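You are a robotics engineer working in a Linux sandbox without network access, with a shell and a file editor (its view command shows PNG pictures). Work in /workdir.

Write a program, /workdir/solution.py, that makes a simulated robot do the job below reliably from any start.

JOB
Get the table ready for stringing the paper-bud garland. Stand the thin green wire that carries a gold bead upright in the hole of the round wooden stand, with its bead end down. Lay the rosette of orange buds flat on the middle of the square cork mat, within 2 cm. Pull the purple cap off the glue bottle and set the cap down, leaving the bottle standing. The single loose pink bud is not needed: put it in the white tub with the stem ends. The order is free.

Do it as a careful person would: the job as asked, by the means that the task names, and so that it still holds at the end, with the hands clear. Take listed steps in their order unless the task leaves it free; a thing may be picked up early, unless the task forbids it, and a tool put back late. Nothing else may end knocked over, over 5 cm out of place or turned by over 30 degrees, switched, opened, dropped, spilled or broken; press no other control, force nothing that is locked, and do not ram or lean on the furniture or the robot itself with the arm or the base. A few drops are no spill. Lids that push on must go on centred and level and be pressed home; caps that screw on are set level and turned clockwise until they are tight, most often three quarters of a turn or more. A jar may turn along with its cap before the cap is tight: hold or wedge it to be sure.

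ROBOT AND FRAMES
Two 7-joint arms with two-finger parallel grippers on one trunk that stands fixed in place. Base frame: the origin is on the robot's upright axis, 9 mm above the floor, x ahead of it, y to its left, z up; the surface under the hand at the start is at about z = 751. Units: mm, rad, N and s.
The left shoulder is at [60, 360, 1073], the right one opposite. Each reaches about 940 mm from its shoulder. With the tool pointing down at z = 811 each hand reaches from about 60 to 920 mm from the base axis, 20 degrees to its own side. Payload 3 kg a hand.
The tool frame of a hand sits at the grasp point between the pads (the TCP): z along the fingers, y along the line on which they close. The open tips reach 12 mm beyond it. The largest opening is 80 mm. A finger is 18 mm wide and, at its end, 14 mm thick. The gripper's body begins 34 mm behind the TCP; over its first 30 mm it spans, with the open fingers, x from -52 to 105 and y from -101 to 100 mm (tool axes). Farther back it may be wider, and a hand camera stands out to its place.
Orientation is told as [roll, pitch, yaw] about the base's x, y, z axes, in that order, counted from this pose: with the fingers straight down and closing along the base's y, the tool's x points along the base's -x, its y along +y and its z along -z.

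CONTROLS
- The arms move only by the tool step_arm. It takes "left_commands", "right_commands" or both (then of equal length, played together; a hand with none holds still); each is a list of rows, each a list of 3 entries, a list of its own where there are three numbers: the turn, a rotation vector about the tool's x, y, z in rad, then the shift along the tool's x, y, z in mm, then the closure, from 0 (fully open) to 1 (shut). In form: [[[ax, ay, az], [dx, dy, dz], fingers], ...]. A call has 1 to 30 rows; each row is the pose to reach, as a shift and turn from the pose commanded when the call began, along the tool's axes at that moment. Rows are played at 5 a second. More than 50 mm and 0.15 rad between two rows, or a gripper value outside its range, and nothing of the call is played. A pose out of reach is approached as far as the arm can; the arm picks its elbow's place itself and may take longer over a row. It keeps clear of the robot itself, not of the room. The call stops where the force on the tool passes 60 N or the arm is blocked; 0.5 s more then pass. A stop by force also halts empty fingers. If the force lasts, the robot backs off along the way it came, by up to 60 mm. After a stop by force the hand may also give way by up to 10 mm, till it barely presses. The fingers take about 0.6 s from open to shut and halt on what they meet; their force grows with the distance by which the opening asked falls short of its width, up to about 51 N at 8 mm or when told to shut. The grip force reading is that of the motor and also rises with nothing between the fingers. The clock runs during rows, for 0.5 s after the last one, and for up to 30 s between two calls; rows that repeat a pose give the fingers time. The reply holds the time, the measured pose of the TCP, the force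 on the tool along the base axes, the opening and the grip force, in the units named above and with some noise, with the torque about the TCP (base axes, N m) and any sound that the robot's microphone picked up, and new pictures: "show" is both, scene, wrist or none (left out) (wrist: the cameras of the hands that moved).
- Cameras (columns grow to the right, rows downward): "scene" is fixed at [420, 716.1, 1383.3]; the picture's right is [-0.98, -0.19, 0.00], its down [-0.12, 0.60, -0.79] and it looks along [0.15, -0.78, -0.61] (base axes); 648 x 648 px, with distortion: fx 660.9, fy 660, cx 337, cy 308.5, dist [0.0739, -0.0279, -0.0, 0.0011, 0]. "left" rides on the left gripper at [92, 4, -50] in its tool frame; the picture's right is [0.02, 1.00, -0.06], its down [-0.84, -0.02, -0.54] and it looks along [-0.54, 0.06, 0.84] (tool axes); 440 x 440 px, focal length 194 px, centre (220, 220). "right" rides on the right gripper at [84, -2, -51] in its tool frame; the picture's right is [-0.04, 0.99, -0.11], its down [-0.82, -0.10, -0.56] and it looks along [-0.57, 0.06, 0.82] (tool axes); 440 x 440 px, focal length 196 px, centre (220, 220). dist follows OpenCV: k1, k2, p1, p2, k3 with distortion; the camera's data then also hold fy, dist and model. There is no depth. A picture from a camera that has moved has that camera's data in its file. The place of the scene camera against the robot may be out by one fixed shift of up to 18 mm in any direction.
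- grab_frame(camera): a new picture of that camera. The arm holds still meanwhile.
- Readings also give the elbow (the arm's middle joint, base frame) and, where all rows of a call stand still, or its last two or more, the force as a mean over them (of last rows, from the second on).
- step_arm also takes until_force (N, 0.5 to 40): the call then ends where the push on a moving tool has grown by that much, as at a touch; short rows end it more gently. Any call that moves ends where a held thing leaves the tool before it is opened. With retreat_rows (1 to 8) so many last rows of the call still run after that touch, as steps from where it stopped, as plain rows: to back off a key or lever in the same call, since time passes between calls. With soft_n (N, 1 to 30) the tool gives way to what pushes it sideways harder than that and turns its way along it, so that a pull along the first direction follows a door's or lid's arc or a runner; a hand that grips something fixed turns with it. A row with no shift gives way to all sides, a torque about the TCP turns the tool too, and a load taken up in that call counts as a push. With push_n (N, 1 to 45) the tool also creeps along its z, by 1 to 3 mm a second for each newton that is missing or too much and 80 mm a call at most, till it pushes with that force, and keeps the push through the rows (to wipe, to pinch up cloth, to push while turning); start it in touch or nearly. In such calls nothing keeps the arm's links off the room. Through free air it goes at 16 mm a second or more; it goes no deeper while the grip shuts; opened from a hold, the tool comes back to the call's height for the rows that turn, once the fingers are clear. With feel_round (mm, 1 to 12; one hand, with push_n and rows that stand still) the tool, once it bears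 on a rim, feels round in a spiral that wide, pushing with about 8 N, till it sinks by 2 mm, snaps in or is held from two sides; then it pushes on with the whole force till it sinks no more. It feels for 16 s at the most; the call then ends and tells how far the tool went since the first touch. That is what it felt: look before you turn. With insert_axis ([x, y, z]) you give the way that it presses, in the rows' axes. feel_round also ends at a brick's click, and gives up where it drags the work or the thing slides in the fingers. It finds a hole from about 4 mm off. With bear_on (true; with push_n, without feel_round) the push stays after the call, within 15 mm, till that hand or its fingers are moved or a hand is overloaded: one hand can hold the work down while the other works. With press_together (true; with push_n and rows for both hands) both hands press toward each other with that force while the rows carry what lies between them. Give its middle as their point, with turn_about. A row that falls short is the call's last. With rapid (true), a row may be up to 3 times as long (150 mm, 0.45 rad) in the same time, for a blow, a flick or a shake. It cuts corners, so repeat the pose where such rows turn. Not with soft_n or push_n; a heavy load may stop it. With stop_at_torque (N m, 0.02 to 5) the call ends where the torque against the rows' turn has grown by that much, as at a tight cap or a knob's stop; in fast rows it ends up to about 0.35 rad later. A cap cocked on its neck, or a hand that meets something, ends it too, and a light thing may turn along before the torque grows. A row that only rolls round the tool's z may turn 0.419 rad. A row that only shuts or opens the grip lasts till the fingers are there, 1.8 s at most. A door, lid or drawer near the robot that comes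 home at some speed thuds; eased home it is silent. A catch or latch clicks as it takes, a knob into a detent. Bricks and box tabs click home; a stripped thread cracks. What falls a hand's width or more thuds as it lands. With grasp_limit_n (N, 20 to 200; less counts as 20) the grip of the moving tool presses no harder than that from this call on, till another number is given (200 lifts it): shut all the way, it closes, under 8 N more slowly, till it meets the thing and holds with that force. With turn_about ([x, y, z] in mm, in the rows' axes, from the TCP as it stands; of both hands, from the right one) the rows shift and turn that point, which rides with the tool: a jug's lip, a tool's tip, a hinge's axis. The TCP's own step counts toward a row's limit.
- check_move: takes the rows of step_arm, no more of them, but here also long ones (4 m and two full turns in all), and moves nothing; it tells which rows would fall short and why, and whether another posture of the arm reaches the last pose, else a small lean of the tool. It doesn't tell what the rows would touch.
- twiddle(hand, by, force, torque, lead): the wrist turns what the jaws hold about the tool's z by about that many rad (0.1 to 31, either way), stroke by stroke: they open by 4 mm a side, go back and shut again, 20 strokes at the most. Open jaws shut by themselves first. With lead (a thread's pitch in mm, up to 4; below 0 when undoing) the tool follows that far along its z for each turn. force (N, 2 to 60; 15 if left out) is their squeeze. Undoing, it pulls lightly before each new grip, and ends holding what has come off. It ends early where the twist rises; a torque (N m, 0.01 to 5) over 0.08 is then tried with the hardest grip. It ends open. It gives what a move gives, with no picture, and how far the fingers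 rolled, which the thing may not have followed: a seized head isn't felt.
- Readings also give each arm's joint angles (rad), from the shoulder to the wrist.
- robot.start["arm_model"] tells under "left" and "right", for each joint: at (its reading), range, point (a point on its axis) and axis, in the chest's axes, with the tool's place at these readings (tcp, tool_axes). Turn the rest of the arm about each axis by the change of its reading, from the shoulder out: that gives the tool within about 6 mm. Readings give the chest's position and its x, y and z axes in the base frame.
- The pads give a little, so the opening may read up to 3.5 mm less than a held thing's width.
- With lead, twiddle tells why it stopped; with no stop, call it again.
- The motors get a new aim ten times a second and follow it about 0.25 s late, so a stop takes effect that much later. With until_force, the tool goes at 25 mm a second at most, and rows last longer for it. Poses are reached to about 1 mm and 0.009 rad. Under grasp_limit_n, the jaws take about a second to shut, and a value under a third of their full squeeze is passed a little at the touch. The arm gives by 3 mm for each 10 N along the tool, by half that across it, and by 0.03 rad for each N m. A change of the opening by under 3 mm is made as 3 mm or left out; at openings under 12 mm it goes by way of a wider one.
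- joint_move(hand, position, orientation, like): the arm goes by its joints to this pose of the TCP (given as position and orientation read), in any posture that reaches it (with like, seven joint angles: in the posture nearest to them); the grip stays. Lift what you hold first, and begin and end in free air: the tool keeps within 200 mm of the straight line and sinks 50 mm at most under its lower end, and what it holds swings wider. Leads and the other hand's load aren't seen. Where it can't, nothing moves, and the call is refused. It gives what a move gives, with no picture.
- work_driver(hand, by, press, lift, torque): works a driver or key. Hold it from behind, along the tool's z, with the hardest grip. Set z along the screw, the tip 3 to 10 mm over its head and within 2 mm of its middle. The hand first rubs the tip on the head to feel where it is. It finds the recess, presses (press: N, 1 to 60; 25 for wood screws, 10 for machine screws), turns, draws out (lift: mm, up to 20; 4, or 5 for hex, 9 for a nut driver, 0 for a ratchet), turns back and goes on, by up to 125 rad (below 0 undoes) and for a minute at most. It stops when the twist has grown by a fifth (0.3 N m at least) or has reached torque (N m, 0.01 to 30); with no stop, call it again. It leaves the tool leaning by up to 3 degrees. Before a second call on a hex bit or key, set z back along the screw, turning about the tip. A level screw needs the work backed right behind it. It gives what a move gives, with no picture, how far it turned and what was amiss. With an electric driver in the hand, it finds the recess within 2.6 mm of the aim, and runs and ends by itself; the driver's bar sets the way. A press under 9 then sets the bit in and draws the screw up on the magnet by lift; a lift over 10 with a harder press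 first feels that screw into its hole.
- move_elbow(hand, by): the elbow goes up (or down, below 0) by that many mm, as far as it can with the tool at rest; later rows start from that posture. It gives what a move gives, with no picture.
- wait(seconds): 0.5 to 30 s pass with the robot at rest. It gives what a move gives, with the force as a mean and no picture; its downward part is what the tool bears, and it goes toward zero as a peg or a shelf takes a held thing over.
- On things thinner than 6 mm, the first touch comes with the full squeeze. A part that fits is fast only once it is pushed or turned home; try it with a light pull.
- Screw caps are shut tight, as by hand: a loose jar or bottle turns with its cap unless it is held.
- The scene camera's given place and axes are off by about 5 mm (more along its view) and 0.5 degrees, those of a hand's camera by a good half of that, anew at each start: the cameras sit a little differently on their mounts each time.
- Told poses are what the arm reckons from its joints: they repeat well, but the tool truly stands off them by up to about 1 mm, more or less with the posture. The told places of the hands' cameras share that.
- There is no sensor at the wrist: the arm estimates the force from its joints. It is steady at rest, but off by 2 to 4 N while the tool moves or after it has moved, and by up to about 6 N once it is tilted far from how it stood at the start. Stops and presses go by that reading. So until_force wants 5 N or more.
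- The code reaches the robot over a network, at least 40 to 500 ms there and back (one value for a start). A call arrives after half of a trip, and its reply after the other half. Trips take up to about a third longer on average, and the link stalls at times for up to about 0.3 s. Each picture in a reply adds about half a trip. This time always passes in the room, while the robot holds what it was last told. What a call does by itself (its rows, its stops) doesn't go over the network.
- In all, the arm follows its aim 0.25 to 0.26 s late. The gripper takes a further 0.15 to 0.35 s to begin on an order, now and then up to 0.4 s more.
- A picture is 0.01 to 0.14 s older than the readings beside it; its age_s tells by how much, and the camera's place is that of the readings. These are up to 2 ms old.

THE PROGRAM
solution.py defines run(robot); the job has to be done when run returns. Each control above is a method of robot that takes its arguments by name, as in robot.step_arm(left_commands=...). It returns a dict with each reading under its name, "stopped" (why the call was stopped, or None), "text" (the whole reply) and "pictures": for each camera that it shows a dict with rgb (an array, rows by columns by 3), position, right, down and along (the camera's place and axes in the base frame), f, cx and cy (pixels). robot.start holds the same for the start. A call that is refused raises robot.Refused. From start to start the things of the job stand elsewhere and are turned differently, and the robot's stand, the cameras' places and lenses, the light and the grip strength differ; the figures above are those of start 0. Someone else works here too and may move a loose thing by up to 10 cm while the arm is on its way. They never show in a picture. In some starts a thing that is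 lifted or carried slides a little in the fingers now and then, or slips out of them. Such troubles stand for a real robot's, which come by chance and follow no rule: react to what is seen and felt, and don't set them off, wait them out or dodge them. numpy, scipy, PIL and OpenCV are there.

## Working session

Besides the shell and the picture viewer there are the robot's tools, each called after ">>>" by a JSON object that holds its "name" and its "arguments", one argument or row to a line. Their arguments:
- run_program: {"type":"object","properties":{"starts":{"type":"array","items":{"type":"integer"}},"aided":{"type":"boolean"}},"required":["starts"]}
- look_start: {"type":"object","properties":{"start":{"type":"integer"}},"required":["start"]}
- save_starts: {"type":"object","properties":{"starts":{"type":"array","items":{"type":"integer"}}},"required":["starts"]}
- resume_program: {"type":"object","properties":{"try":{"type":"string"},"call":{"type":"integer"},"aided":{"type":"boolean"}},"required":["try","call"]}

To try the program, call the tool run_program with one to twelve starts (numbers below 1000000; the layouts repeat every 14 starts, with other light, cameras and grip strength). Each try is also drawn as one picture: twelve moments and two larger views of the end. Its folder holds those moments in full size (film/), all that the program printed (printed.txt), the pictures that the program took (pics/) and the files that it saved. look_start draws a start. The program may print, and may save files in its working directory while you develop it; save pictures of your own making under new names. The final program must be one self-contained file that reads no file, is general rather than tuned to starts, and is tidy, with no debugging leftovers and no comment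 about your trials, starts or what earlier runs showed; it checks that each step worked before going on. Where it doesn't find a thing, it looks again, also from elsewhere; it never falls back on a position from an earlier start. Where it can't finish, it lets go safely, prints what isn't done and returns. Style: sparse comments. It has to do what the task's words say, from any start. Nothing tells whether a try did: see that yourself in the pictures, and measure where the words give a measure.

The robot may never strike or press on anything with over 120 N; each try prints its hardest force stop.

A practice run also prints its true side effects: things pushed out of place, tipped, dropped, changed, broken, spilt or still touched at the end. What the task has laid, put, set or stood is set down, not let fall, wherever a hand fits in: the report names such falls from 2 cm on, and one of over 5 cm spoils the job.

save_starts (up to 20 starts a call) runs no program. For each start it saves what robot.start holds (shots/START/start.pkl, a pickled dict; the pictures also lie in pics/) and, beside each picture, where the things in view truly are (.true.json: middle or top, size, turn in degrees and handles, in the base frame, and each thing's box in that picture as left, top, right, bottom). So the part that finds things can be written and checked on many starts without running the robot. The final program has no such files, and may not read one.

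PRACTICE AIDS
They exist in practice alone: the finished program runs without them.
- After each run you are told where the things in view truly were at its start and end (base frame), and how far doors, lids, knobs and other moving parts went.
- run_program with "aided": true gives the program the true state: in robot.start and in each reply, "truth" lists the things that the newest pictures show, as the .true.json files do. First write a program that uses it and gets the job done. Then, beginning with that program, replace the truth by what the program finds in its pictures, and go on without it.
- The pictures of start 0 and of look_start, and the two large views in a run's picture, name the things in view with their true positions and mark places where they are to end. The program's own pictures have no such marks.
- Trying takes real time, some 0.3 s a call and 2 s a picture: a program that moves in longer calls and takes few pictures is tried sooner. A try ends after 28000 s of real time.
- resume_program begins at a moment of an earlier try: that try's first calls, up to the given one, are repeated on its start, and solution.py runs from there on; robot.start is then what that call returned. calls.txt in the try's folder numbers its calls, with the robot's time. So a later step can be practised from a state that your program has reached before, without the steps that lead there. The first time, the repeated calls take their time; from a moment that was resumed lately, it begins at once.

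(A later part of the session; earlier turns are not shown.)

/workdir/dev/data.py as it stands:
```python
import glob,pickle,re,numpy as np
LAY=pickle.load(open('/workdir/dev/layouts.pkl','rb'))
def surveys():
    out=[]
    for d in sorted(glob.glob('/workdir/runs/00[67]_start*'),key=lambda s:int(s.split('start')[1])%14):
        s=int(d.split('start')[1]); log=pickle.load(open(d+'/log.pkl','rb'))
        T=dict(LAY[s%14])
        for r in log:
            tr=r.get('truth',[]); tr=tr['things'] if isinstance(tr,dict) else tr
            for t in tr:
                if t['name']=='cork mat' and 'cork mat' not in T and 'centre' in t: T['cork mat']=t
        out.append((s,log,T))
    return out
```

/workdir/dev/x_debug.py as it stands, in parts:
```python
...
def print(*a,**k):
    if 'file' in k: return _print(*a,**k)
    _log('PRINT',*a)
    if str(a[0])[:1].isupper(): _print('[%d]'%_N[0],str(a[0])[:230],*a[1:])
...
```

```bash
cd /workdir && cat dev/src/g_job.py
```

```text
# ---------------------------------------------------------------- the job

HOVER, CARRY, FINGERTIP = 150, 62, 12
GENTLE_GRIP, FIRM_GRIP, FULL_GRIP = 20, 30, 200
WIRE_LEAN, WIRE_HOLD, HOLE_DEPTH = 35, 74, 21
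FINGER_CORNER = np.array([-9., 0., FINGERTIP])
COLLAR_HOLD, BODY_HOLD, CAP_HOLD, PULL = 90, 62, 121.5, 32


@dataclass
class Grasp:
    """How a thing is taken: the opening before, the gap that shows it is held, and its extent in the hand."""
    opening: float
    gaps: tuple
    points: np.ndarray


GRASPS = {
    'bud': Grasp(30, (1.5, 12), box((-28, 28), (-5, 5), (5, 12))),
    'rosette': Grasp(76, (36, 58), box((-27, 27), (-27, 27), (4, 12))),
    'cap': Grasp(36, (5, 27), box((-14, 14), (-7, 7), (0, 19))),
    'wire': Grasp(24, (-1, 4), np.zeros((0, 3))),
    'bottle': Grasp(56, (16, 24), np.zeros((0, 3))),
}


@dataclass
class Load:
    """What a hand holds, and where it can be set down if things go wrong."""
    kind: str
    points: np.ndarray
    refuge: Pose
    joints: np.ndarray


def tracked(pose, before, after):
    """The pose, shifted and turned as the thing's estimate was."""
    period = KINDS[before.kind].symmetry
    angle = (after.yaw - before.yaw + period / 2) % period - period / 2 if period else 0.
    return pose.turned(turn('z', angle), at(before.xy, 0.)).moved(at(after.xy - before.xy, after.base - before.base))


class Job:
    def __init__(self, robot):
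        self.link = Link(robot)
        self.arms = [Arm(self.link, side) for side in ('left', 'right')]
        self.scene = Scene(self.link, self.arms)
        self.things = self.scene.things
        self.placed = set()
        self.bottle_home = None
        self.pulls = 0

    @property
    def table(self):
        return self.scene.table

    def other(self, arm):
        return self.arms[1 - self.arms.index(arm)]

    # Getting about

    def travel(self, arm, joints, floor=HOVER + 20, ignored=()):
        tips = finger_points(arm.gap)
        if arm.load:
            tips = np.vstack([tips, arm.load.points])
        path = way_round(arm, joints, self.scene.obstacles(*ignored), tips, self.other(arm), floor)
        if path is None:
            raise Trouble(f'there is no clear way for the {arm.side} hand')
        arm.follow(path, 28 if arm.load else 42)

    def park(self, arm):
        goal = self.scene.station(arm, *PARKED)
        if norm(arm.pose.position - goal.position) > 40 or norm(arm.pose.rotation_to(goal)) > .2:
            arm.opening = 80.
            self.travel(arm, arm.chain.solve(goal, HOME_JOINTS), HOVER + 50)

    def survey(self, *stations):
        if self.scene.ground:
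            for arm in self.arms:
                self.park(arm)
        self.scene.survey(stations or (NEAR, FAR))

    def need(self, *kinds):
        for stations in ((OUTWARD, FAR, INWARD, NEAR), (CLOSE_IN, OUTER, FAR_INWARD, FAR, NEAR)):
            if not self.scene.seen.issuperset(kinds):
                self.survey(*stations)
        for kind in kinds:
            if kind not in self.scene.seen:
                raise Trouble(f'the {kind} is not to be seen')

    def confirm(self, kind, arm):
        """Looks at the thing from where the hand is, and if need be from higher up."""
        thing = self.scene.check(kind, arm)
        if not thing:
            pose = arm.pose
            arm.move(pose.raised(max(self.table + HOVER + 40 - pose.position[2], 40)))
            thing = self.scene.check(kind, arm)
        if not thing:
            self.scene.seen.discard(kind)
            raise Trouble(f'the {kind} is not where it was')
        return thing

    def approach(self, kind, make_plan, looks, floor=HOVER + 20):
        """Goes through the first poses of a plan, looking at the thing; plans anew if it has been moved.

        Returns the plan and its route, corrected by what was seen last.
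        """
        for _ in range(4):
            plan = make_plan()
            if not plan:
                raise Trouble(f'the {kind} is out of reach')
            arm, before, bottle = plan.arm, self.things[kind], self.things.get('bottle')
            if not self.other(arm).load:
                self.park(self.other(arm))
            if not arm.load:
                arm.opening = plan.legs[0].opening
            self.travel(arm, plan.starts[0], floor)
            route = plan.route
            for k in range(looks):
                arm.move(route[k])
                after = self.confirm(kind, arm)
                route = [tracked(pose, before, after) for pose in plan.route]
                if (norm(after.xy - before.xy) > 12 or norm(route[0].rotation_to(plan.route[0])) > .25
                        or kind != 'bottle' and self.things.get('bottle') is not bottle):
                    if k:
                        arm.move(plan.route[0])
                    break
            else:
                if norm(arm.pose.position - route[looks - 1].position) > 16:
                    arm.move(route[looks - 1])
                return plan, route
        raise Trouble(f'the {kind} does not stay put')

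    def touch_down(self, arm, pose, above, below):
        """Goes down to the pose by feel. Returns how far over it the hand met something, or None."""
        arm.move(pose.raised(above), 15)
        height = None
        while arm.feel(UP * (pose.position[2] - below - arm.pose.position[2])):
            earlier, height = height, arm.pose.position[2] - pose.position[2]
            if height < 2.5 or earlier is not None and earlier - height < 1.5:
                return height
        return None

    def withdraw(self, arm):
        arm.move(arm.pose.backed(45), 20)
        if arm.pose.position[2] < self.table + HOVER - 10:
            arm.move(arm.pose.raised(self.table + HOVER - arm.pose.position[2]))

    def set_down(self, arm, pose, play=(-6, 14)):
        """Lowers the load until it bears, lets go and withdraws."""
        kind = arm.load.kind
        height = self.touch_down(arm, pose, 20, 8)
        if height is None or not play[0] < height < play[1]:
            raise Trouble(f'the {kind} did not come down where it should')
        arm.open(min(arm.gap + 18, 80), gently=True)
        self.withdraw(arm)

    # Taking small things from the table

    def wire_grasp(self, wire, yaw):
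        pose = tool(at(wire.xy - WIRE_HOLD * heading(wire.yaw), self.table), yaw, WIRE_LEAN, 180)
        return pose.moved(-pose.axes @ FINGER_CORNER)

    def grasp_plan(self, kind, arm, *ignored):
        thing = self.things[kind]
        if kind == 'wire':
            costs, poses = [0], [self.wire_grasp(thing, thing.yaw)]
        else:
            turns = np.arange(0, 360, 45) if kind == 'rosette' else np.add.outer((0, 180), (0, -25, 25)).ravel()
            costs = [8 * (angle % 45 > 0) for angle in turns]
            poses = [tool(at(thing.xy, self.table + thing.base + FINGERTIP), thing.yaw + angle) for angle in turns]
        routes = [[pose.raised(HOVER - FINGERTIP), pose.raised(CARRY - FINGERTIP), pose] for pose in poses]
        within = ['tub'] * (thing.base == TUB_FLOOR) + ['mat'] * (thing.base == MAT_TOP)
        return choose(costs, Leg(arm, routes, self.scene.obstacles(kind, *within, *ignored), GRASPS[kind].opening))

    def pick(self, kind, arm):
        """Takes the thing and leaves it lying in the shut fingers."""
        _, route = self.approach(kind, lambda: self.grasp_plan(kind, arm), 2)
        slack = 3 if self.scene.felt else 9
        height = self.touch_down(arm, route[-1], slack + 6, slack + 2)
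        if height is None or height > slack + 3:
            raise Trouble(f'the fingers did not get down beside the {kind}')
        arm.nudge(.7 * UP)
        low, high = GRASPS[kind].gaps
        if not low < arm.shut(FULL_GRIP if kind == 'wire' else GENTLE_GRIP) < high:
            raise Trouble(f'the fingers did not shut on the {kind}')
        if not self.things[kind].base:
            self.scene.note_touch(self.table + height)
        arm.load = Load(kind, GRASPS[kind].points, arm.pose, arm.joints)
        self.placed.discard(kind)
        return self.things.pop(kind)

    def lift(self, arm):
        arm.move(arm.pose.raised(self.table + CARRY - arm.pose.position[2]), 12)

    def pick_arm(self, kind, onward_plan):
        """The arm that can best take the thing and bring it on; the bottle is moved if it is in the way."""
        def best(*ignored):
            pairs = [(self.grasp_plan(kind, arm, *ignored), onward_plan(arm, kind, *ignored)) for arm in self.arms]
            return min(((a.cost + b.cost, a, b) for a, b in pairs if a and b), key=lambda p: p[0], default=None)

        found = best()
        if not found and 'bottle' in self.things and (unhindered := best('bottle')):
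            self.move_bottle_aside(unhindered[1:])
            found = best()
        if not found:
            raise Trouble(f'no hand can bring the {kind} to its place')
        return found[1].arm

    # The bud and the rosette

    def laying_plan(self, arm, target, *ignored):
        height = self.table + FINGERTIP + {'tub': TUB_FLOOR, 'mat': MAT_TOP}[target]
        thing = self.things[target]
        poses = [tool(at(thing.xy, height), thing.yaw + yaw) for yaw in range(0, 360, 30)]
        routes = [[pose.raised(self.table + CARRY - height), pose] for pose in poses]
        return choose([0] * len(routes), Leg(arm, routes, self.scene.obstacles(target, *ignored), 50))

    def transfer(self, kind, target):
        self.need(kind, target)
        arm = self.pick_arm(kind, lambda arm, *ignored: self.laying_plan(arm, target, *ignored))
        thing = self.pick(kind, arm)
        self.lift(arm)
        _, route = self.approach(target, lambda: self.laying_plan(arm, target), 1, CARRY)
        self.set_down(arm, route[-1])
        self.things[kind] = replace(thing, xy=self.things[target].xy)
        self.scene.check(target, arm)
        self.confirm(kind, arm)
        self.placed.add(kind)

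    def bud_is_away(self):
        return 'bud' in self.placed and self.things['tub'].covers(self.things['bud'].xy, np.subtract(TUB_SIZE, 10))

    def rosette_is_laid(self):
        return 'rosette' in self.placed and norm(self.things['rosette'].xy - self.things['mat'].xy) < 11

    # Moving the bottle

    def bottle_spots(self, obstacles):
        """Free places for the bottle, with a cost for getting it there."""
        start = self.things['bottle'].xy
        spots, room = self.scene.free_spots(obstacles, BOTTLE_RADIUS + 22)
        near = norm(spots - start) < 480
        spots, room = spots[near], room[near]
        hurdles = np.array([obstacles.highest(start, spot, BOTTLE_RADIUS) for spot in spots])
        costs = norm(spots - start) / 12 + hurdles / 2 + 12 * ramp(room, 75, 40)
        return spots[hurdles <= CLUTTER_HEIGHT], costs[hurdles <= CLUTTER_HEIGHT]

    def carrying_plan(self, goal):
        start, obstacles = self.things['bottle'].xy, self.scene.obstacles('bottle')
        lift, costs, routes = obstacles.highest(start, goal, BOTTLE_RADIUS) + 12, [], []
        for yaw, lean in product(range(-180, 180, 30), (0, 20)):
            pose = tool(at(start, 0.), yaw, lean)
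            pose = pose.raised(self.table + COLLAR_HOLD - pose.place(finger_points(0))[:, 2].min())
            there = pose.moved(at(goal - start, 0.))
            routes.append([pose.raised(95), pose.raised(50), pose, pose.raised(lift), there.raised(lift), there])
            costs.append(lean / 4)
        return cheapest(choose(costs, Leg(arm, routes, obstacles, GRASPS['bottle'].opening)) for arm in self.arms)

    def carry_bottle(self, goal):
        """Takes the bottle by its collar and carries it upright and unturned, just clear of what lies between."""
        plan, route = self.approach('bottle', lambda: self.carrying_plan(goal), 2, HOVER + 50)
        arm, pose, bottle = plan.arm, route[2], self.things['bottle']
        if self.bottle_home is None:
            self.bottle_home = bottle.xy
        arm.move(pose, 8, until_force=8)
        low, high = GRASPS['bottle'].gaps
        if arm.shut(FIRM_GRIP) > high:
            arm.open(GRASPS['bottle'].opening, gently=True)
            pose = pose.raised(3.5)
            arm.move(pose)
            arm.shut(FIRM_GRIP)
        if not low < arm.gap < high:
            raise Trouble('the fingers did not shut on the collar of the bottle')
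        arm.load = Load('bottle', GRASPS['bottle'].points, pose, arm.joints)
        lift, there = route[3].position[2] - route[2].position[2], pose.moved(at(goal - bottle.xy, 0.))
        arm.move(pose.raised(lift), 6)
        arm.move(there.raised(lift), 16)
        height = self.touch_down(arm, there, min(lift, 20), 6)
        if height is None or height > 14:
            raise Trouble('the bottle did not come down where it should')
        arm.open(GRASPS['bottle'].opening, gently=True)
        self.things['bottle'] = replace(bottle, xy=goal)
        arm.move(there.raised(95), 20)
        self.confirm('bottle', arm)

    def move_bottle_aside(self, plans):
        self.need('bottle')
        points = np.vstack([stack(plan.route).place(HAND_POINTS).reshape(-1, 3) for plan in plans]
                           + [plan.arm.chain.link_points(plan.starts[0][None])[0] for plan in plans])
        points = points[points[:, 2] < self.table + BOTTLE_TOP + 60]
        spots, costs = self.bottle_spots(self.scene.obstacles('bottle'))
        distances = cKDTree(points[:, :2]).query(spots)[0]
        costs = np.where(distances > 70, costs + 20 * ramp(distances, 130, 70), np.inf)
        for k in np.argsort(costs)[:6]:
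            if np.isfinite(costs[k]) and self.carrying_plan(spots[k]):
                return self.carry_bottle(spots[k])
        raise Trouble('there is no room to move the bottle aside')

    def bottle_is_home(self):
        return self.bottle_home is None or norm(self.things['bottle'].xy - self.bottle_home) < 20

    def return_bottle(self):
        self.need('bottle')
        spots, _ = self.scene.free_spots(self.scene.obstacles('bottle'), BOTTLE_RADIUS + 4, 1)
        if not len(spots) or norm(spots - self.bottle_home).min() > 42:
            raise Trouble('the place of the bottle is taken')
        self.bottle_home = spots[norm(spots - self.bottle_home).argmin()]
        self.carry_bottle(self.bottle_home)

    # The cap

    def uncapping_plan(self, spots, costs):
        """One hand holds the bottle from its own side, the other pulls the cap up from across."""
        obstacles, plans = self.scene.obstacles('bottle'), []
        for holder in self.arms:
            options = list(product(range(len(spots)), (-85, -70, -100, -55, -115, -40)))
            holds, pulls = [], []
            for k, yaw in options:
                hold = tool(at(spots[k], self.table + BODY_HOLD), yaw * holder.outward, 85, 180).backed(2)
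                pull = tool(at(spots[k], self.table + CAP_HOLD), yaw * holder.outward + 180, 25)
                holds.append([hold.backed(60).raised(110), hold.backed(60), hold])
                pulls.append([pull.backed(40).raised(30), pull, pull.raised(PULL)])
            plans.append(choose([costs[k] + abs(yaw + 85) / 10 for k, yaw in options], Leg(holder, holds, obstacles, 80),
                                Leg(self.other(holder), pulls, obstacles, GRASPS['cap'].opening)))
        return cheapest(plans)

    def cap_rest_plan(self, arm, depth, lean):
        """Where to set down a cap whose lowest part is that far under the TCP."""
        obstacles, bottle = self.scene.obstacles(), self.things['bottle'].xy
        spots, room = self.scene.free_spots(obstacles, 36)
        home = bottle if self.bottle_home is None else self.bottle_home
        off_way = cKDTree(np.linspace(bottle, home, 30)).query(spots)[0]
        costs = norm(spots - arm.pose.position[:2]) / 15 + 20 * ramp(room, 80, 36) + 60 * ramp(off_way, 90, 45)
        costs += 100 * ramp(cKDTree(self.other(arm).outline()[:, :2]).query(spots)[0], 190, 110)
        options = list(product(np.argsort(costs)[:16], range(-180, 180, 45)))
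        poses = [tool(at(spots[k], self.table + depth), yaw, lean) for k, yaw in options]
        routes = [[pose.raised(42), pose] for pose in poses]
        return choose([costs[k] for k, _ in options], Leg(arm, routes, obstacles, 30))

    def rest_cap(self, arm, plan):
        self.travel(arm, plan.starts[0], CARRY)
        self.set_down(arm, plan.route[-1], (-8, 20))
        self.things['cap'] = Thing('cap', plan.route[-1].position[:2])
        self.confirm('cap', arm)
        self.placed.add('cap')

    def cap_is_on(self, arm):
        view = self.scene.look(arm)
        axis = at(self.things['bottle'].xy, self.table) + np.outer(np.arange(112, 122), UP)
        return view.read(view.purple, axis[:, None] + at(circles(1.5, 4)[0], 0.)).mean() > .5

    def uncap(self):
        if 'cap' in self.scene.seen:
            arm = self.pick_arm('cap', lambda arm, *ignored: self.grasp_plan('cap', arm, *ignored))
            self.pick('cap', arm)
            self.lift(arm)
            return self.rest_cap(arm, self.cap_rest_plan(arm, FINGERTIP, 0))
        self.need('bottle')

        def in_place():
            return self.uncapping_plan([self.things['bottle'].xy], [0])

        plan = in_place()
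        if not plan:
            spots, costs = self.bottle_spots(self.scene.obstacles('bottle'))
            costs += norm(spots - (540, -40)) / 10
            order = np.argsort(costs)[:150]
            plan = self.uncapping_plan(spots[order], costs[order])
            if not plan:
                raise Trouble('there is no room to hold the bottle')
            self.carry_bottle(plan.legs[1].routes[plan.option][1].position[:2])
        plan, route = self.approach('bottle', in_place, 2, HOVER + 50)
        holder, puller = plan.arm, self.other(plan.arm)
        if self.bottle_home is None:
            self.bottle_home = self.things['bottle'].xy
        force = FULL_GRIP if self.pulls else FIRM_GRIP
        holder.move(route[-1], 10, until_force=10)
        if not 30 < holder.shut(force) < 44:
            raise Trouble('the fingers did not shut on the bottle')
        across = holder.pose.axes[:2, 1]
        centre = self.things['bottle'].xy
        self.things['bottle'] = replace(self.things['bottle'],
                                        xy=centre + across * (across @ (holder.pose.position[:2] - centre)))
        self.pull_cap(holder, puller, plan, force)
        holder.feel(-8 * UP)
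        holder.open(gently=True)
        self.withdraw(holder)

    def pull_cap(self, holder, puller, plan, force):
        hover, grip, _ = plan.legs[1].routes[plan.option]
        shift = at(self.things['bottle'].xy - grip.position[:2], 0.)
        puller.opening = GRASPS['cap'].opening
        self.travel(puller, plan.starts[1], HOVER + 50)
        puller.move(hover.moved(shift))
        puller.move(grip.moved(shift), 8, until_force=10)
        if not 5 < puller.shut(force) < 15:
            raise Trouble('the fingers did not shut on the cap')
        depth = CAP_HOLD - CAP_PROFILE[0][1]
        rest = self.cap_rest_plan(puller, depth, 25)
        if not rest:
            raise Trouble('there is no room to set the cap down')
        self.pulls += 1
        self.scene.sought.append('cap')
        puller.nudge(PULL * UP, 2)
        if puller.gap < 5 or self.cap_is_on(holder):
            raise Trouble('the cap did not come off')
        puller.load = Load('cap', GRASPS['cap'].points, rest.route[-1], rest.starts[0])
        self.rest_cap(puller, rest)

    # The wire

    def held_wire(self, pose, bead):
        """The wire's tip and its direction in the tool's axes, when it lies in the fingers with the bead there."""
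        direction = unit(turn('y', np.degrees(-WIRE_SLOPE)) @ [np.cos(np.radians(WIRE_LEAN)), 0,
                                                               np.sin(np.radians(WIRE_LEAN))])
        return pose.local(bead) + WIRE_STUB * direction, direction

    def threading_plan(self, arm, tip, direction, *ignored):
        stand, lean = self.things['stand'], np.degrees(np.arccos(direction[2]))
        radial, costs, routes = bearing(stand.xy - arm.chain.shoulder[:2]), [], []
        for swing, side in product(range(-120, 121, 15), (-1, 1)):
            pose = tool(at(stand.xy, self.table + STAND_TOP), radial + swing, lean)
            pose = pose.moved(-pose.axes @ tip)
            aside = at(70 * heading(radial + swing + 90 * side) - 35 * heading(radial + swing), 35.)
            routes.append([pose.moved(aside), pose.raised(12), pose, pose.raised(-HOLE_DEPTH)])
            costs.append(abs(swing) / 20)
        return choose(costs, Leg(arm, routes, self.scene.obstacles(*ignored), 20))

    def stand_wire(self):
        self.need('wire', 'stand')
        wire = self.things['wire']
        nominal = self.held_wire(self.wire_grasp(wire, wire.yaw), at(wire.xy, self.table + BEAD_RADIUS))
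        arm = self.pick_arm('wire', lambda arm, *ignored: self.threading_plan(arm, *nominal, *ignored))
        wire = self.things['wire'] = self.pick('wire', arm)
        wire = self.scene.check('wire', arm) or wire
        del self.things['wire']
        tip, direction = self.held_wire(arm.pose, at(wire.xy, self.table + BEAD_RADIUS))
        arm.load.points = tip - np.outer(np.arange(0, WIRE_LENGTH + 1, 10), direction)
        self.lift(arm)
        _, route = self.approach('stand', lambda: self.threading_plan(arm, tip, direction), 1, CARRY)
        self.thread(arm, route[2], tip)
        arm.open(GRASPS['wire'].opening, gently=True)
        self.things['standing wire'] = Thing('standing wire', self.things['stand'].xy)
        self.scene.seen.discard('wire')
        self.withdraw(arm)
        self.placed.add('wire')

    def thread(self, arm, pose, tip):
        top = self.table + STAND_TOP
        arm.move(pose.raised(12), 20)
        for attempt in range(8):
            for _ in range(3):
                view = self.scene.look(arm)
                pixel = find_hole(view, self.table, self.things['stand'])
                if pixel is None:
                    raise Trouble('the hole is not to be seen')
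                hole = view.on_plane(pixel, top)
                miss = hole - arm.pose.place(tip[None])[0, :2]
                print('miss', miss, hole, self.things['stand'].xy)
                if norm(miss) < .7:
                    break
                arm.nudge(at(miss, 0.))
            arm.feel(-UP * (12 + HOLE_DEPTH + 4))
            level = arm.pose.place(tip[None])[0, 2]
            print('depth', top - level)
            self.scene.look(arm)
            if top - level > 14:
                return
            top = level
            arm.nudge(12 * UP)
        raise Trouble('the wire does not find the hole')

    # The whole

    def recover(self):
        """Sets down what is held, brings the hands clear and looks over the table again."""
        for arm in sorted(self.arms, key=lambda arm: -arm.pose.position[2]):
            if arm.load:
                load = arm.load
                self.travel(arm, arm.chain.solve(load.refuge.raised(45), load.joints), CARRY)
                self.set_down(arm, load.refuge, (-10, 30))
            elif arm.pose.position[2] < self.table + HOVER + 60:
                arm.open(min(arm.gap + 25, 80), gently=True)
                self.withdraw(arm)
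        self.survey()

    def do(self):
        steps = (('put the pink bud in the tub', self.bud_is_away, lambda: self.transfer('bud', 'tub')),
                 ('lay the rosette on the mat', self.rosette_is_laid, lambda: self.transfer('rosette', 'mat')),
                 ('take the cap off the bottle', lambda: 'cap' in self.placed, self.uncap),
                 ('stand the wire in its hole', lambda: 'wire' in self.placed, self.stand_wire),
                 ('put the bottle back', self.bottle_is_home, self.return_bottle))
        self.survey(NEAR, OUTWARD, FAR, INWARD)
        for name, done, step in steps:
            for _ in range(3):
                if done():
                    break
                try:
                    step()
                except Trouble as trouble:
                    print(f'Could not {name}: {trouble}.')
                    self.recover()
        self.survey()
        undone = [name for name, done, _ in steps if not done()]
        print('Not done: ' + '; '.join(undone) + '.' if undone else 'The table is ready.')


def run(robot):
    Job(robot).do()
```

>>> {"name": "run_program", "arguments": {
  "starts": [4],
  "aided": true
}}

```text
start 4: the program ran to its end; ended at 560 s after 393 calls; force stops 0; side effects: rosette broken; picture: runs/009_start4/film.png
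truly, at the start (base frame, mm): garland wire middle [486.0, 52.0, 770.0], turned -86.0 degrees; wire stand middle [915.0, 20.0, 780.0], turned -117.0 degrees; bud rosette middle [449.0, -54.0, 770.0], turned 6.0 degrees; cork mat top [690.0, -24.0, 772.0], turned -98.0 degrees; glue bottle middle [643.0, -230.0, 828.0], turned 83.0 degrees; dyed paper bud middle [601.0, 242.0, 769.0], turned -126.0 degrees; white tub middle [713.0, 152.0, 782.0], turned -90.0 degrees; glue cap middle [643.0, -230.0, 882.0], turned 83.0 degrees; awl middle [661.0, -370.0, 774.0], turned -88.0 degrees; bud rosette middle [864.0, -265.0, 774.0], turned -71.0 degrees; bud rosette middle [860.0, -199.0, 774.0], turned -88.0 degrees; cork mat middle [690.0, -24.0, 769.0], turned -95.0 degrees; medium-stemmed paper bud middle [762.0, 302.0, 774.0], turned 62.0 degrees; steel tray middle [891.0, -231.0, 773.0], turned -88.0 degrees; long-stemmed paper bud middle [782.0, 287.0, 774.0], turned -12.0 degrees; medium-stemmed paper bud middle [786.0, 294.0, 774.0], turned -32.0 degrees
truly, at the end (base frame, mm): garland wire middle [487.0, 52.0, 770.0], turned -85.0 degrees; wire stand middle [909.0, 22.0, 780.0], turned -117.0 degrees; bud rosette middle [449.0, -55.0, 770.0], turned 6.0 degrees; cork mat top [690.0, -24.0, 772.0], turned -98.0 degrees; glue bottle middle [644.0, -230.0, 828.0], turned 83.0 degrees; dyed paper bud middle [711.0, 139.0, 770.0], turned -118.0 degrees; white tub middle [716.0, 151.0, 782.0], turned -90.0 degrees; steel dish middle [663.0, 506.0, 780.0], turned -88.0 degrees; awl middle [661.0, -370.0, 774.0], turned -88.0 degrees
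truly, parts that move: desk fan vanes turns from 0 (shut) to 180 (open) degrees: 0 at the start, 0 to 0 on the way, 0 at the end; thread drawer slides from 0 (shut) to 300 (open) mm: 0 at the start, 0 to 0 on the way, 0 at the end; desk fan speed dial turns from 0 (shut) to 120 (open) degrees: 0 at the start, 0 to 0 on the way, 0 at the end
[42] Could not lay the rosette on the mat: the fingers did not shut on the rosette.
[82] Could not lay the rosette on the mat: the rosette is not to be seen.
[118] Could not lay the rosette on the mat: the rosette is not to be seen.
[213] Could not stand the wire in its hole: the wire does not find the hole.
[303] Could not stand the wire in its hole: the wire does not find the hole.
[370] Could not stand the wire in its hole: the wire does not find the hole.
[393] Not done: lay the rosette on the mat; stand the wire in its hole.
```

```bash
cd /workdir && head -50 runs/009_start4/trace.txt | cut -c1-220; echo ...; sed -n 50,95p runs/009_start4/trace.txt | cut -c1-220
```

```text
[  0     0]    truth wire [486.0, 52.0, 770.0] -86.0 93
[  0     0]    truth stand [915.0, 20.0, 780.0] -117.0 0
[  0     0]    truth bottle [643.0, -230.0, 828.0] 83.0 0
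[  0     0]    truth bud [601.0, 242.0, 769.0] -126.0 7
[  0     0]    truth tub [713.0, 152.0, 782.0] -90.0 0
[  0     0]    truth cap [643.0, -230.0, 882.0] 83.0 0
[  0     0]    truth mat [690.0, -24.0, 769.0] -95.0 0
[  0     0] >> survey
[  1     1] l 4  [ 519.6  190.4 1025.1] gap 80.0 F [-1.5  0.5 -0.9] q [0.2 0.1 0.1 2.1 0.1 1.3 0.3] 
[  1     1] r 4  [ 520.2 -189.4 1024.6] gap 80.0 F [ 0.  -2.9  0.2] q [0.2 0.1 0.1 2.1 0.1 1.3 0.3] 
[  2     2] grab_frame {'camera': 'left'}
[  3     2] grab_frame {'camera': 'right'}
[  4     5] l 11  [ 600.5  209.8 1004.5] gap 80.0 F [ 1.4  1.3 -1.2] q [0.2 0.1 0.  2.1 0.3 1.  1.3] 
[  4     5] r 11  [ 600.2 -210.3 1005.3] gap 80.0 F [-0.6 -3.6 -1.2] q [0.1 0.1 0.1 2.1 0.3 1.  1.2] 
[  5     5] grab_frame {'camera': 'left'}
[  6     6] grab_frame {'camera': 'right'}
[  7     8] l 11  [ 719.7  169.6 1105.1] gap 80.0 F [-1.5  0.5 -0.4] q [ 0.2  0.5  0.1  1.3 -0.   1.5  0.3] 
[  7     8] r 11  [ 720.1 -170.3 1104.7] gap 80.0 F [-1.3 -3.1 -0.3] q [ 0.2  0.5  0.1  1.3 -0.   1.5  0.3] 
[  8     9] grab_frame {'camera': 'left'}
[  9    10] grab_frame {'camera': 'right'}
[ 10    12] l 13  [ 600.5  180.1 1004.4] gap 80.0 F [-1.7  2.1  0.9] q [ 0.1  0.2  0.3  2.  -0.2  1.  -1. ] 
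[ 10    12] r 13  [ 600.1 -180.  1004.8] gap 80.0 F [ 1.3 -1.   0.3] q [ 0.1  0.2  0.3  2.  -0.2  1.  -1. ] 
[ 11    13] grab_frame {'camera': 'left'}
[ 12    14] grab_frame {'camera': 'right'}
[ 13    16] l 13  [ 398.1  429.1 1073.8] gap 80.0 F [-0.5  0.3  0.2] q [-0.2 -0.6  0.   2.7  0.   1.1 -0.2] 
[ 13    16] r 13  [ 399.5 -429.2 1074.4] gap 80.0 F [-0.9 -0.9 -0.2] q [-0.2 -0.6  0.   2.7  0.   1.1 -0.2] 
[ 13    18]   < locate mat ([690.4, -24.2], 85.3, 0, 1.0) (0.2s)
[ 13    19]   < locate tub ([712.3, 151.6], 91.3, 0, 0.96) (0.6s)
[ 13    19]   < locate stand ([914.8, 19.4], 0.0, 0, 0.99) (0.3s)
[ 13    19]   < locate bottle ([643.6, -229.9], 0.0, 0, 0.92) (0.1s)
[ 13    20]   < locate rosette ([448.7, -54.7], 6.8, 0, 1.0) (0.4s)
[ 13    20]   < locate bud ([607.8, 250.6], -124.0, 0, 1.0) (0.1s)
[ 13    20]   < locate wire ([528.0, 55.1], 3.5, 0, 1.0) (0.1s)
[ 13    20] >> transfer bud tub
[ 13    20]   < grasp_plan bud left ('left', 8.7, np.int64(3), [0.2, 0.2, -0.0, 2.2, 0.0, 0.7, 1.2]) (0.1s)
[ 13    20]   < laying_plan left tub bud ('left', 5.1, np.int64(10), [0.3, 0.7, -0.0, 1.7, 0.0, 0.8, 0.8]) (0.1s)
[ 13    20]   < grasp_plan bud right None (0.0s)
[ 13    20]   < laying_plan right tub bud None (0.0s)
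[ 13    20]   < grasp_plan bud left ('left', 8.7, np.int64(3), [0.2, 0.2, -0.0, 2.2, 0.0, 0.7, 1.2]) (0.1s)
[ 14    25] l 10  [606.9 249.  917.6] gap 30.0 F [0.1 0.3 1.2] q [-0.1  0.3  0.3  2.2 -0.1  0.7  1.2] 
[ 15    26] l 2  [607.7 250.6 916.7] gap 30.0 F [ 0.6  0.2 -0.2] q [-0.1  0.3  0.3  2.2 -0.1  0.7  1.3] 
[ 16    27] grab_frame {'camera': 'left'}
[ 16    27]   < locate bud ([607.8, 250.3], -124.7, 0, 1.0) (0.0s)
[ 17    28] l 4  [608.5 250.3 828.4] gap 30.0 F [-1.5 -0.5  0. ] q [-0.1  0.4  0.3  2.2 -0.2  0.5  1.3] 
[ 18    29] grab_frame {'camera': 'left'}
[ 18    29]   < locate bud ([607.7, 250.3], -126.1, 0, 1.0) (0.0s)
[ 19    30] l 4  [606.9 250.7 793.9] gap 30.0 F [ 0.1 -0.1  1.1] q [-0.   0.5  0.2  2.2 -0.3  0.5  1.3] 
[ 20    32] l 13 {'until_force': 5} [607.6 250.7 778.8] gap 30.0 F [-1.1  0.3  1. ] q [-0.1  0.6  0.2  2.2 -0.3  0.5  1.3] stopped in row 10 (left hand): the force on the tool changed by as much as was asked; the command
[ 20    32]   < touch_down left -0.1142593523220512 (3.6s)
[ 21    34] l 2  [607.8 250.8 778.8] gap 30.0 F [-0.7  0.5  0.5] q [-0.1  0.6  0.2  2.2 -0.3  0.5  1.3] 
...
[ 21    34] l 2  [607.8 250.8 778.8] gap 30.0 F [-0.7  0.5  0.5] q [-0.1  0.6  0.2  2.2 -0.3  0.5  1.3] 
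[ 22    36] l 4 {'grasp_limit_n': 20} [607.6 250.8 779.2] gap 6.3 F [-0.8  0.9  0.4] q [-0.1  0.6  0.2  2.2 -0.3  0.5  1.3] 
[ 22    36]    truth bud [600.0, 242.0, 769.0] -126.0 7
[ 23    39] l 6  [607.1 250.6 829.3] gap 6.3 F [ 0.6  0.8 -0.2] q [-0.1  0.4  0.3  2.2 -0.2  0.5  1.3] 
[ 23    39]    truth bud [600.0, 242.0, 819.0] -126.0 7
[ 23    39]   < laying_plan left tub ('left', 3.5, np.int64(11), [0.3, 0.7, 0.0, 1.7, -0.0, 0.8, 1.4]) (0.1s)
[ 24    42] l 7  [713.  152.6 829.2] gap 6.3 F [0.2 1.7 0.3] q [ 0.1  0.7  0.2  1.6 -0.2  0.8  1.5] 
[ 24    42]    truth bud [707.0, 143.0, 819.0] -118.0 7
[ 25    44] l 2  [712.1 151.4 829.2] gap 6.3 F [-0.3  0.5  0. ] q [ 0.1  0.7  0.2  1.7 -0.2  0.8  1.5] 
[ 25    44]    truth bud [706.0, 142.0, 819.0] -118.0 7
[ 26    45] grab_frame {'camera': 'left'}
[ 26    45]   < locate tub ([712.9, 149.9], 91.1, 0, 0.77) (0.0s)
[ 27    47] l 3  [712.8 149.4 801.4] gap 6.3 F [-0.6 -0.5  1.1] q [ 0.1  0.8  0.2  1.6 -0.2  0.7  1.5] 
[ 27    47]    truth bud [707.0, 140.0, 791.0] -118.0 7
[ 28    52] l 14 {'until_force': 5} [713.4 149.3 782.4] gap 6.3 F [-0.7  0.9  0.1] q [ 0.1  0.8  0.2  1.6 -0.2  0.7  1.5] stopped in row 14 (left hand): the force on the tool changed by as much as was asked; the commande
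[ 28    52]    truth bud [708.0, 139.0, 772.0] -118.0 7
[ 28    52]   < touch_down left 0.6000000000000227 (7.6s)
[ 29    58] l 5  [713.1 149.8 782.4] gap 24.4 F [-0.4  0.6  2.4] q [ 0.1  0.8  0.2  1.6 -0.2  0.7  1.5] 
[ 29    58]    truth bud [711.0, 139.0, 770.0] -118.0 7
[ 29    58]    truth tub [716.0, 151.0, 782.0] -90.0 0
[ 30    60] l 4  [713.2 149.7 827. ] gap 24.6 F [-1.1 -0.3  1.2] q [ 0.1  0.7  0.2  1.6 -0.2  0.8  1.5] 
[ 31    61] l 4  [713.1 150.6 916.9] gap 24.6 F [0.6 1.4 0.1] q [ 0.1  0.6  0.2  1.6 -0.2  0.9  1.5] 
[ 32    62] grab_frame {'camera': 'left'}
[ 32    63]   < locate tub ([716.3, 149.3], 91.0, 0, 0.95) (0.1s)
[ 33    63] grab_frame {'camera': 'left'}
[ 33    63]   < locate bud ([715.8, 147.9], -117.2, 3, 1.0) (0.0s)
[ 33    63] >> transfer rosette mat
[ 33    63]   < grasp_plan rosette left ('left', 13.0, np.int64(0), [0.8, 0.3, 0.0, 2.1, -0.0, 0.7, 0.9]) (0.1s)
[ 33    63]   < laying_plan left mat rosette ('left', 4.8, np.int64(11), [0.5, 0.9, 0.0, 1.3, -0.0, 0.9, 1.5]) (0.1s)
[ 33    63]   < grasp_plan rosette right ('right', 12.6, np.int64(2), [0.7, 0.1, -0.0, 2.4, 0.0, 0.6, -1.0]) (0.1s)
[ 33    63]   < laying_plan right mat rosette ('right', 6.2, np.int64(11), [0.5, 0.8, 0.0, 1.5, -0.0, 0.8, -0.5]) (0.1s)
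[ 33    63]   < grasp_plan rosette left ('left', 13.0, np.int64(0), [0.8, 0.3, 0.0, 2.1, -0.0, 0.7, 0.9]) (0.1s)
[ 34    66] l 11  [447.9 -54.3 915.7] gap 75.6 F [0.6 0.3 0.2] q [ 0.3  0.3  0.5  2.1 -0.2  0.7  1.1] 
[ 35    67] l 2  [448.9 -55.  916.9] gap 75.6 F [ 1.1 -0.2 -1. ] q [ 0.3  0.3  0.6  2.1 -0.2  0.8  1.1] 
[ 36    67] grab_frame {'camera': 'left'}
[ 36    68]   < locate rosette ([449.2, -55.2], 7.5, 0, 1.0) (0.1s)
[ 37    69] l 4  [450.  -56.  828.9] gap 75.6 F [-0.5  0.9  0. ] q [ 0.4  0.5  0.4  2.1 -0.4  0.6  1.2] 
[ 38    70] grab_frame {'camera': 'left'}
[ 38    70]   < locate rosette ([448.4, -55.6], 7.2, 0, 1.0) (0.1s)
[ 39    71] l 4  [447.8 -55.9 787.3] gap 75.6 F [-0.1  0.6  1. ] q [ 0.4  0.6  0.4  2.1 -0.4  0.5  1.3] 
[ 40    73] l 7 {'until_force': 5} [448.3 -55.4 778.9] gap 75.6 F [0.3 0.2 0.4] q [ 0.4  0.6  0.4  2.1 -0.4  0.5  1.3] stopped in row 7 (left hand): the force on the tool changed by as much as was asked; the commanded po
[ 40    73]   < touch_down left 0.10000000000002274 (2.9s)
[ 41    74] l 2  [448.2 -55.4 779.3] gap 75.6 F [0.1 0.2 0.4] q [ 0.4  0.6  0.4  2.1 -0.4  0.5  1.3] 
[ 42    77] l 4 {'grasp_limit_n': 20} [448.3 -55.5 779.5] gap 30.9 F [0.  0.3 0.3] q [ 0.4  0.6  0.4  2.1 -0.4  0.5  1.3] 
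[ 42    77] PRINT Could not lay the rosette on the mat: the fingers did not shut on the rosette.
[ 42    77] >> recover
```

View /workdir/runs/009_start4/film.png

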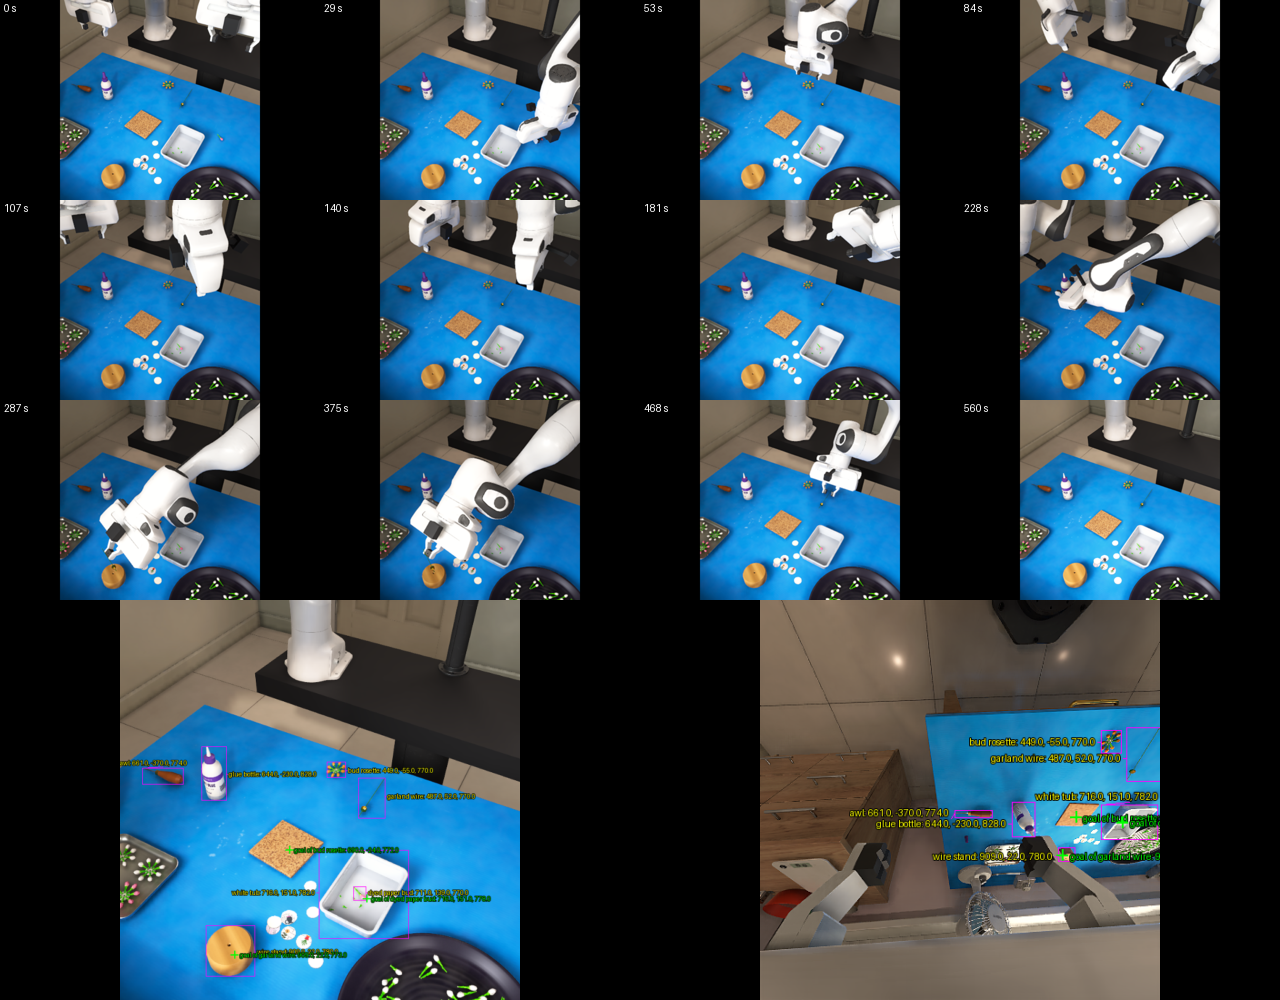

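```bash
cd /workdir && cat dev/load.py; ls runs/009_start4/pics | head -30; sed -n 95,110p runs/009_start4/trace.txt | cut -c1-200; grep -n "^4[0-4]" runs/009_start4/calls.txt | cut -c1-400
```

```text
import sys,glob,types; sys.path.insert(0,'/workdir/dev')
from data import *
def build():
    return ''.join(open(f).read() for f in sorted(glob.glob('/workdir/dev/src/*.py')))
_m=types.ModuleType('sol'); sys.modules['sol']=_m
exec(compile(build(),'/workdir/solution.py','exec'),_m.__dict__)
globals().update({k:v for k,v in _m.__dict__.items() if not k.startswith('__')})
sol=_m
import json,os
np.set_printoptions(precision=2,suppress=True,linewidth=170)
def picture(path):
    d=json.load(open(path[:-4]+'.json')); d['rgb']=cv2.imread(path)[...,::-1].copy(); return d
def view_of(path,mounts=None):
    side='left' if 'left' in os.path.basename(path) else 'right'
    v=View(picture(path),side,np.zeros(6) if mounts is None else np.array(mounts[side])); v.name=os.path.basename(path)[:-4]; return v
def run_dir(tag): return sorted(glob.glob('/workdir/runs/'+tag))[0]
def views_of(tag,mounts=None):
    return [view_of(f,mounts) for f in sorted(glob.glob(run_dir(tag)+'/pics/*.png')) if 'scene' not in f and '/000_' not in f]
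def crop(v,p,r,size=200):
    q=v.project(np.array(p,float)) if len(p)==3 else p
    return cv2.resize(cv2.getRectSubPix(v.rgb.astype(np.uint8),(2*r,2*r),(float(q[0]),float(q[1]))),(size,size),interpolation=cv2.INTER_CUBIC)
def sheet(ims,cols,out='a'):
    ims=list(ims)
    while len(ims)%cols: ims.append(ims[0]*0)
    cv2.imwrite('/workdir/view/%s.png'%out,np.vstack([np.hstack(ims[k:k+cols]) for k in range(0,len(ims),cols)])[...,::-1].astype(np.uint8))
000_left.json
000_left.png
000_right.json
000_right.png
000_scene.json
000_scene.png
002_left.json
002_left.png
003_right.json
003_right.png
005_left.json
005_left.png
006_right.json
006_right.png
009_left.json
009_left.png
010_right.json
010_right.png
012_left.json
012_left.png
013_right.json
013_right.png
019_left.json
019_left.png
021_left.json
021_left.png
031_left.json
031_left.png
039_left.json
039_left.png
[ 42    77] >> recover
[ 43    80] l 5  [448.3 -55.5 779.6] gap 56.3 F [0.1 0.3 0.3] q [ 0.4  0.6  0.4  2.1 -0.4  0.5  1.3] 
[ 44    82] l 4  [448.1 -55.3 824.4] gap 56.3 F [1.1 0.7 0. ] q [ 0.4  0.5  0.4  2.1 -0.4  0.6  1.2] 
[ 45    83] l 4  [447.9 -54.7 916.8] gap 56.3 F [ 0.   1.7 -1.2] q [ 0.3  0.3  0.5  2.1 -0.2  0.7  1.1] 
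[ 45    83] >> survey
[ 46    87] l 16  [ 404.6  430.  1085.7] gap 80.0 F [-0.5  0.9 -0.9] q [-0.2 -0.6 -0.   2.6 -0.   1.1 -0.2] 
[ 47    90] l 8  [ 518.4  190.4 1036.9] gap 80.0 F [-0.6 -0.2  0.3] q [0.  0.1 0.3 2.  0.1 1.4 0.3] 
[ 47    90] r 8  [ 520.2 -189.5 1036.9] gap 80.0 F [-1.9 -3.1  1.6] q [-0.   0.1  0.4  2.   0.1  1.4  0.3] 
[ 48    90] grab_frame {'camera': 'left'}
[ 49    91] grab_frame {'camera': 'right'}
[ 50    92] l 6  [ 719.6  170.  1116.2] gap 80.0 F [-0.3  0.5 -0.4] q [ 0.1  0.5  0.2  1.2 -0.1  1.5  0.3] 
[ 50    92] r 6  [ 720.3 -170.3 1116.1] gap 80.0 F [-0.5 -2.3 -0.4] q [ 0.   0.5  0.3  1.2 -0.1  1.5  0.3] 
[ 51    93] grab_frame {'camera': 'left'}
[ 52    94] grab_frame {'camera': 'right'}
[ 53    97] l 11  [ 400.   429.5 1085.5] gap 80.0 F [-0.5  0.7  0. ] q [-0.2 -0.7 -0.   2.6 -0.   1.1 -0.2] 
[ 53    97] r 11  [ 399.6 -429.8 1085.8] gap 80.0 F [-0.1 -1.4 -0.7] q [-0.3 -0.7  0.1  2.6  0.   1.1 -0.2] 
40:40 57.3 s step_arm
41:41 58.5 s step_arm
42:42 60.8 s step_arm
43:43 63.1 s step_arm
44:44 64.5 s step_arm
```

```bash
cd /workdir && cat shots/4/pics/000_scene.true.json | python -c "
import json,sys
T=json.load(sys.stdin)
T=T['things'] if isinstance(T,dict) else T
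for t in T: print(t)
" | cut -c1-400
```

```text
{'name': 'garland wire', 'centre': [486.0, 52.0, 770.0], 'size': [12.0, 12.0, 140.0], 'yaw': -86.0, 'tilt': 93, 'foot_top_z': [761.0, 780.0], 'box': [387, 288, 429, 352]}
{'name': 'wire stand', 'centre': [915.0, 20.0, 780.0], 'size': [70.0, 70.0, 28.0], 'yaw': -117.0, 'tilt': 0, 'foot_top_z': [766.0, 794.0], 'box': [133, 531, 213, 613]}
{'name': 'bud rosette', 'centre': [449.0, -54.0, 770.0], 'size': [53.0, 53.0, 8.0], 'yaw': 6.0, 'tilt': 0, 'foot_top_z': [766.0, 774.0], 'box': [332, 262, 369, 287]}
{'name': 'cork mat', 'top': [690.0, -24.0, 772.0], 'size': [90.0, 90.0], 'yaw': -98.0}
{'name': 'glue bottle', 'centre': [643.0, -230.0, 828.0], 'size': [39.0, 39.0, 124.0], 'yaw': 83.0, 'tilt': 0, 'foot_top_z': [766.0, 890.0], 'box': [132, 248, 173, 324]}
{'name': 'dyed paper bud', 'centre': [601.0, 242.0, 769.0], 'size': [33.0, 7.0, 7.0], 'yaw': -126.0, 'tilt': 7, 'foot_top_z': [763.0, 774.0], 'box': [509, 434, 528, 455]}
{'name': 'white tub', 'centre': [713.0, 152.0, 782.0], 'size': [102.0, 145.0, 32.0], 'yaw': -90.0, 'tilt': 0, 'foot_top_z': [766.0, 798.0], 'box': [326, 403, 470, 546]}
{'name': 'glue cap', 'centre': [643.0, -230.0, 882.0], 'size': [13.0, 11.0, 24.0], 'yaw': 83.0, 'tilt': 0, 'foot_top_z': [870.0, 894.0], 'box': [137, 233, 150, 255]}
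{'name': 'awl', 'centre': [661.0, -370.0, 774.0], 'size': [120.0, 22.0, 22.0], 'yaw': -88.0, 'tilt': 7, 'foot_top_z': [756.0, 792.0], 'box': [36, 272, 102, 298]}
{'name': 'bud rosette', 'centre': [864.0, -265.0, 774.0], 'size': [53.0, 53.0, 8.0], 'yaw': -71.0, 'tilt': 0, 'foot_top_z': [770.0, 778.0], 'box': [-4, 396, 27, 431]}
{'name': 'bud rosette', 'centre': [860.0, -199.0, 774.0], 'size': [53.0, 53.0, 8.0], 'yaw': -88.0, 'tilt': 0, 'foot_top_z': [770.0, 778.0], 'box': [22, 417, 73, 456]}
{'name': 'cork mat', 'centre': [690.0, -24.0, 769.0], 'size': [100.0, 100.0, 6.0], 'yaw': -95.0, 'tilt': 0, 'foot_top_z': [766.0, 772.0], 'box': [209, 356, 330, 451]}
{'name': 'medium-stemmed paper bud', 'centre': [762.0, 302.0, 774.0], 'size': [29.0, 7.0, 7.0], 'yaw': 62.0, 'tilt': 168, 'foot_top_z': [768.0, 780.0], 'box': [508, 574, 530, 603]}
{'name': 'steel tray', 'centre': [891.0, -231.0, 773.0], 'size': [150.0, 140.0, 14.0], 'yaw': -88.0, 'tilt': 0, 'foot_top_z': [766.0, 780.0], 'box': [-4, 378, 95, 518]}
{'name': 'long-stemmed paper bud', 'centre': [782.0, 287.0, 774.0], 'size': [31.0, 7.0, 7.0], 'yaw': -12.0, 'tilt': 7, 'foot_top_z': [768.0, 779.0], 'box': [484, 585, 506, 612]}
{'name': 'medium-stemmed paper bud', 'centre': [786.0, 294.0, 774.0], 'size': [29.0, 7.0, 7.0], 'yaw': -32.0, 'tilt': 8, 'foot_top_z': [768.0, 779.0], 'box': [486, 596, 514, 613]}
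```

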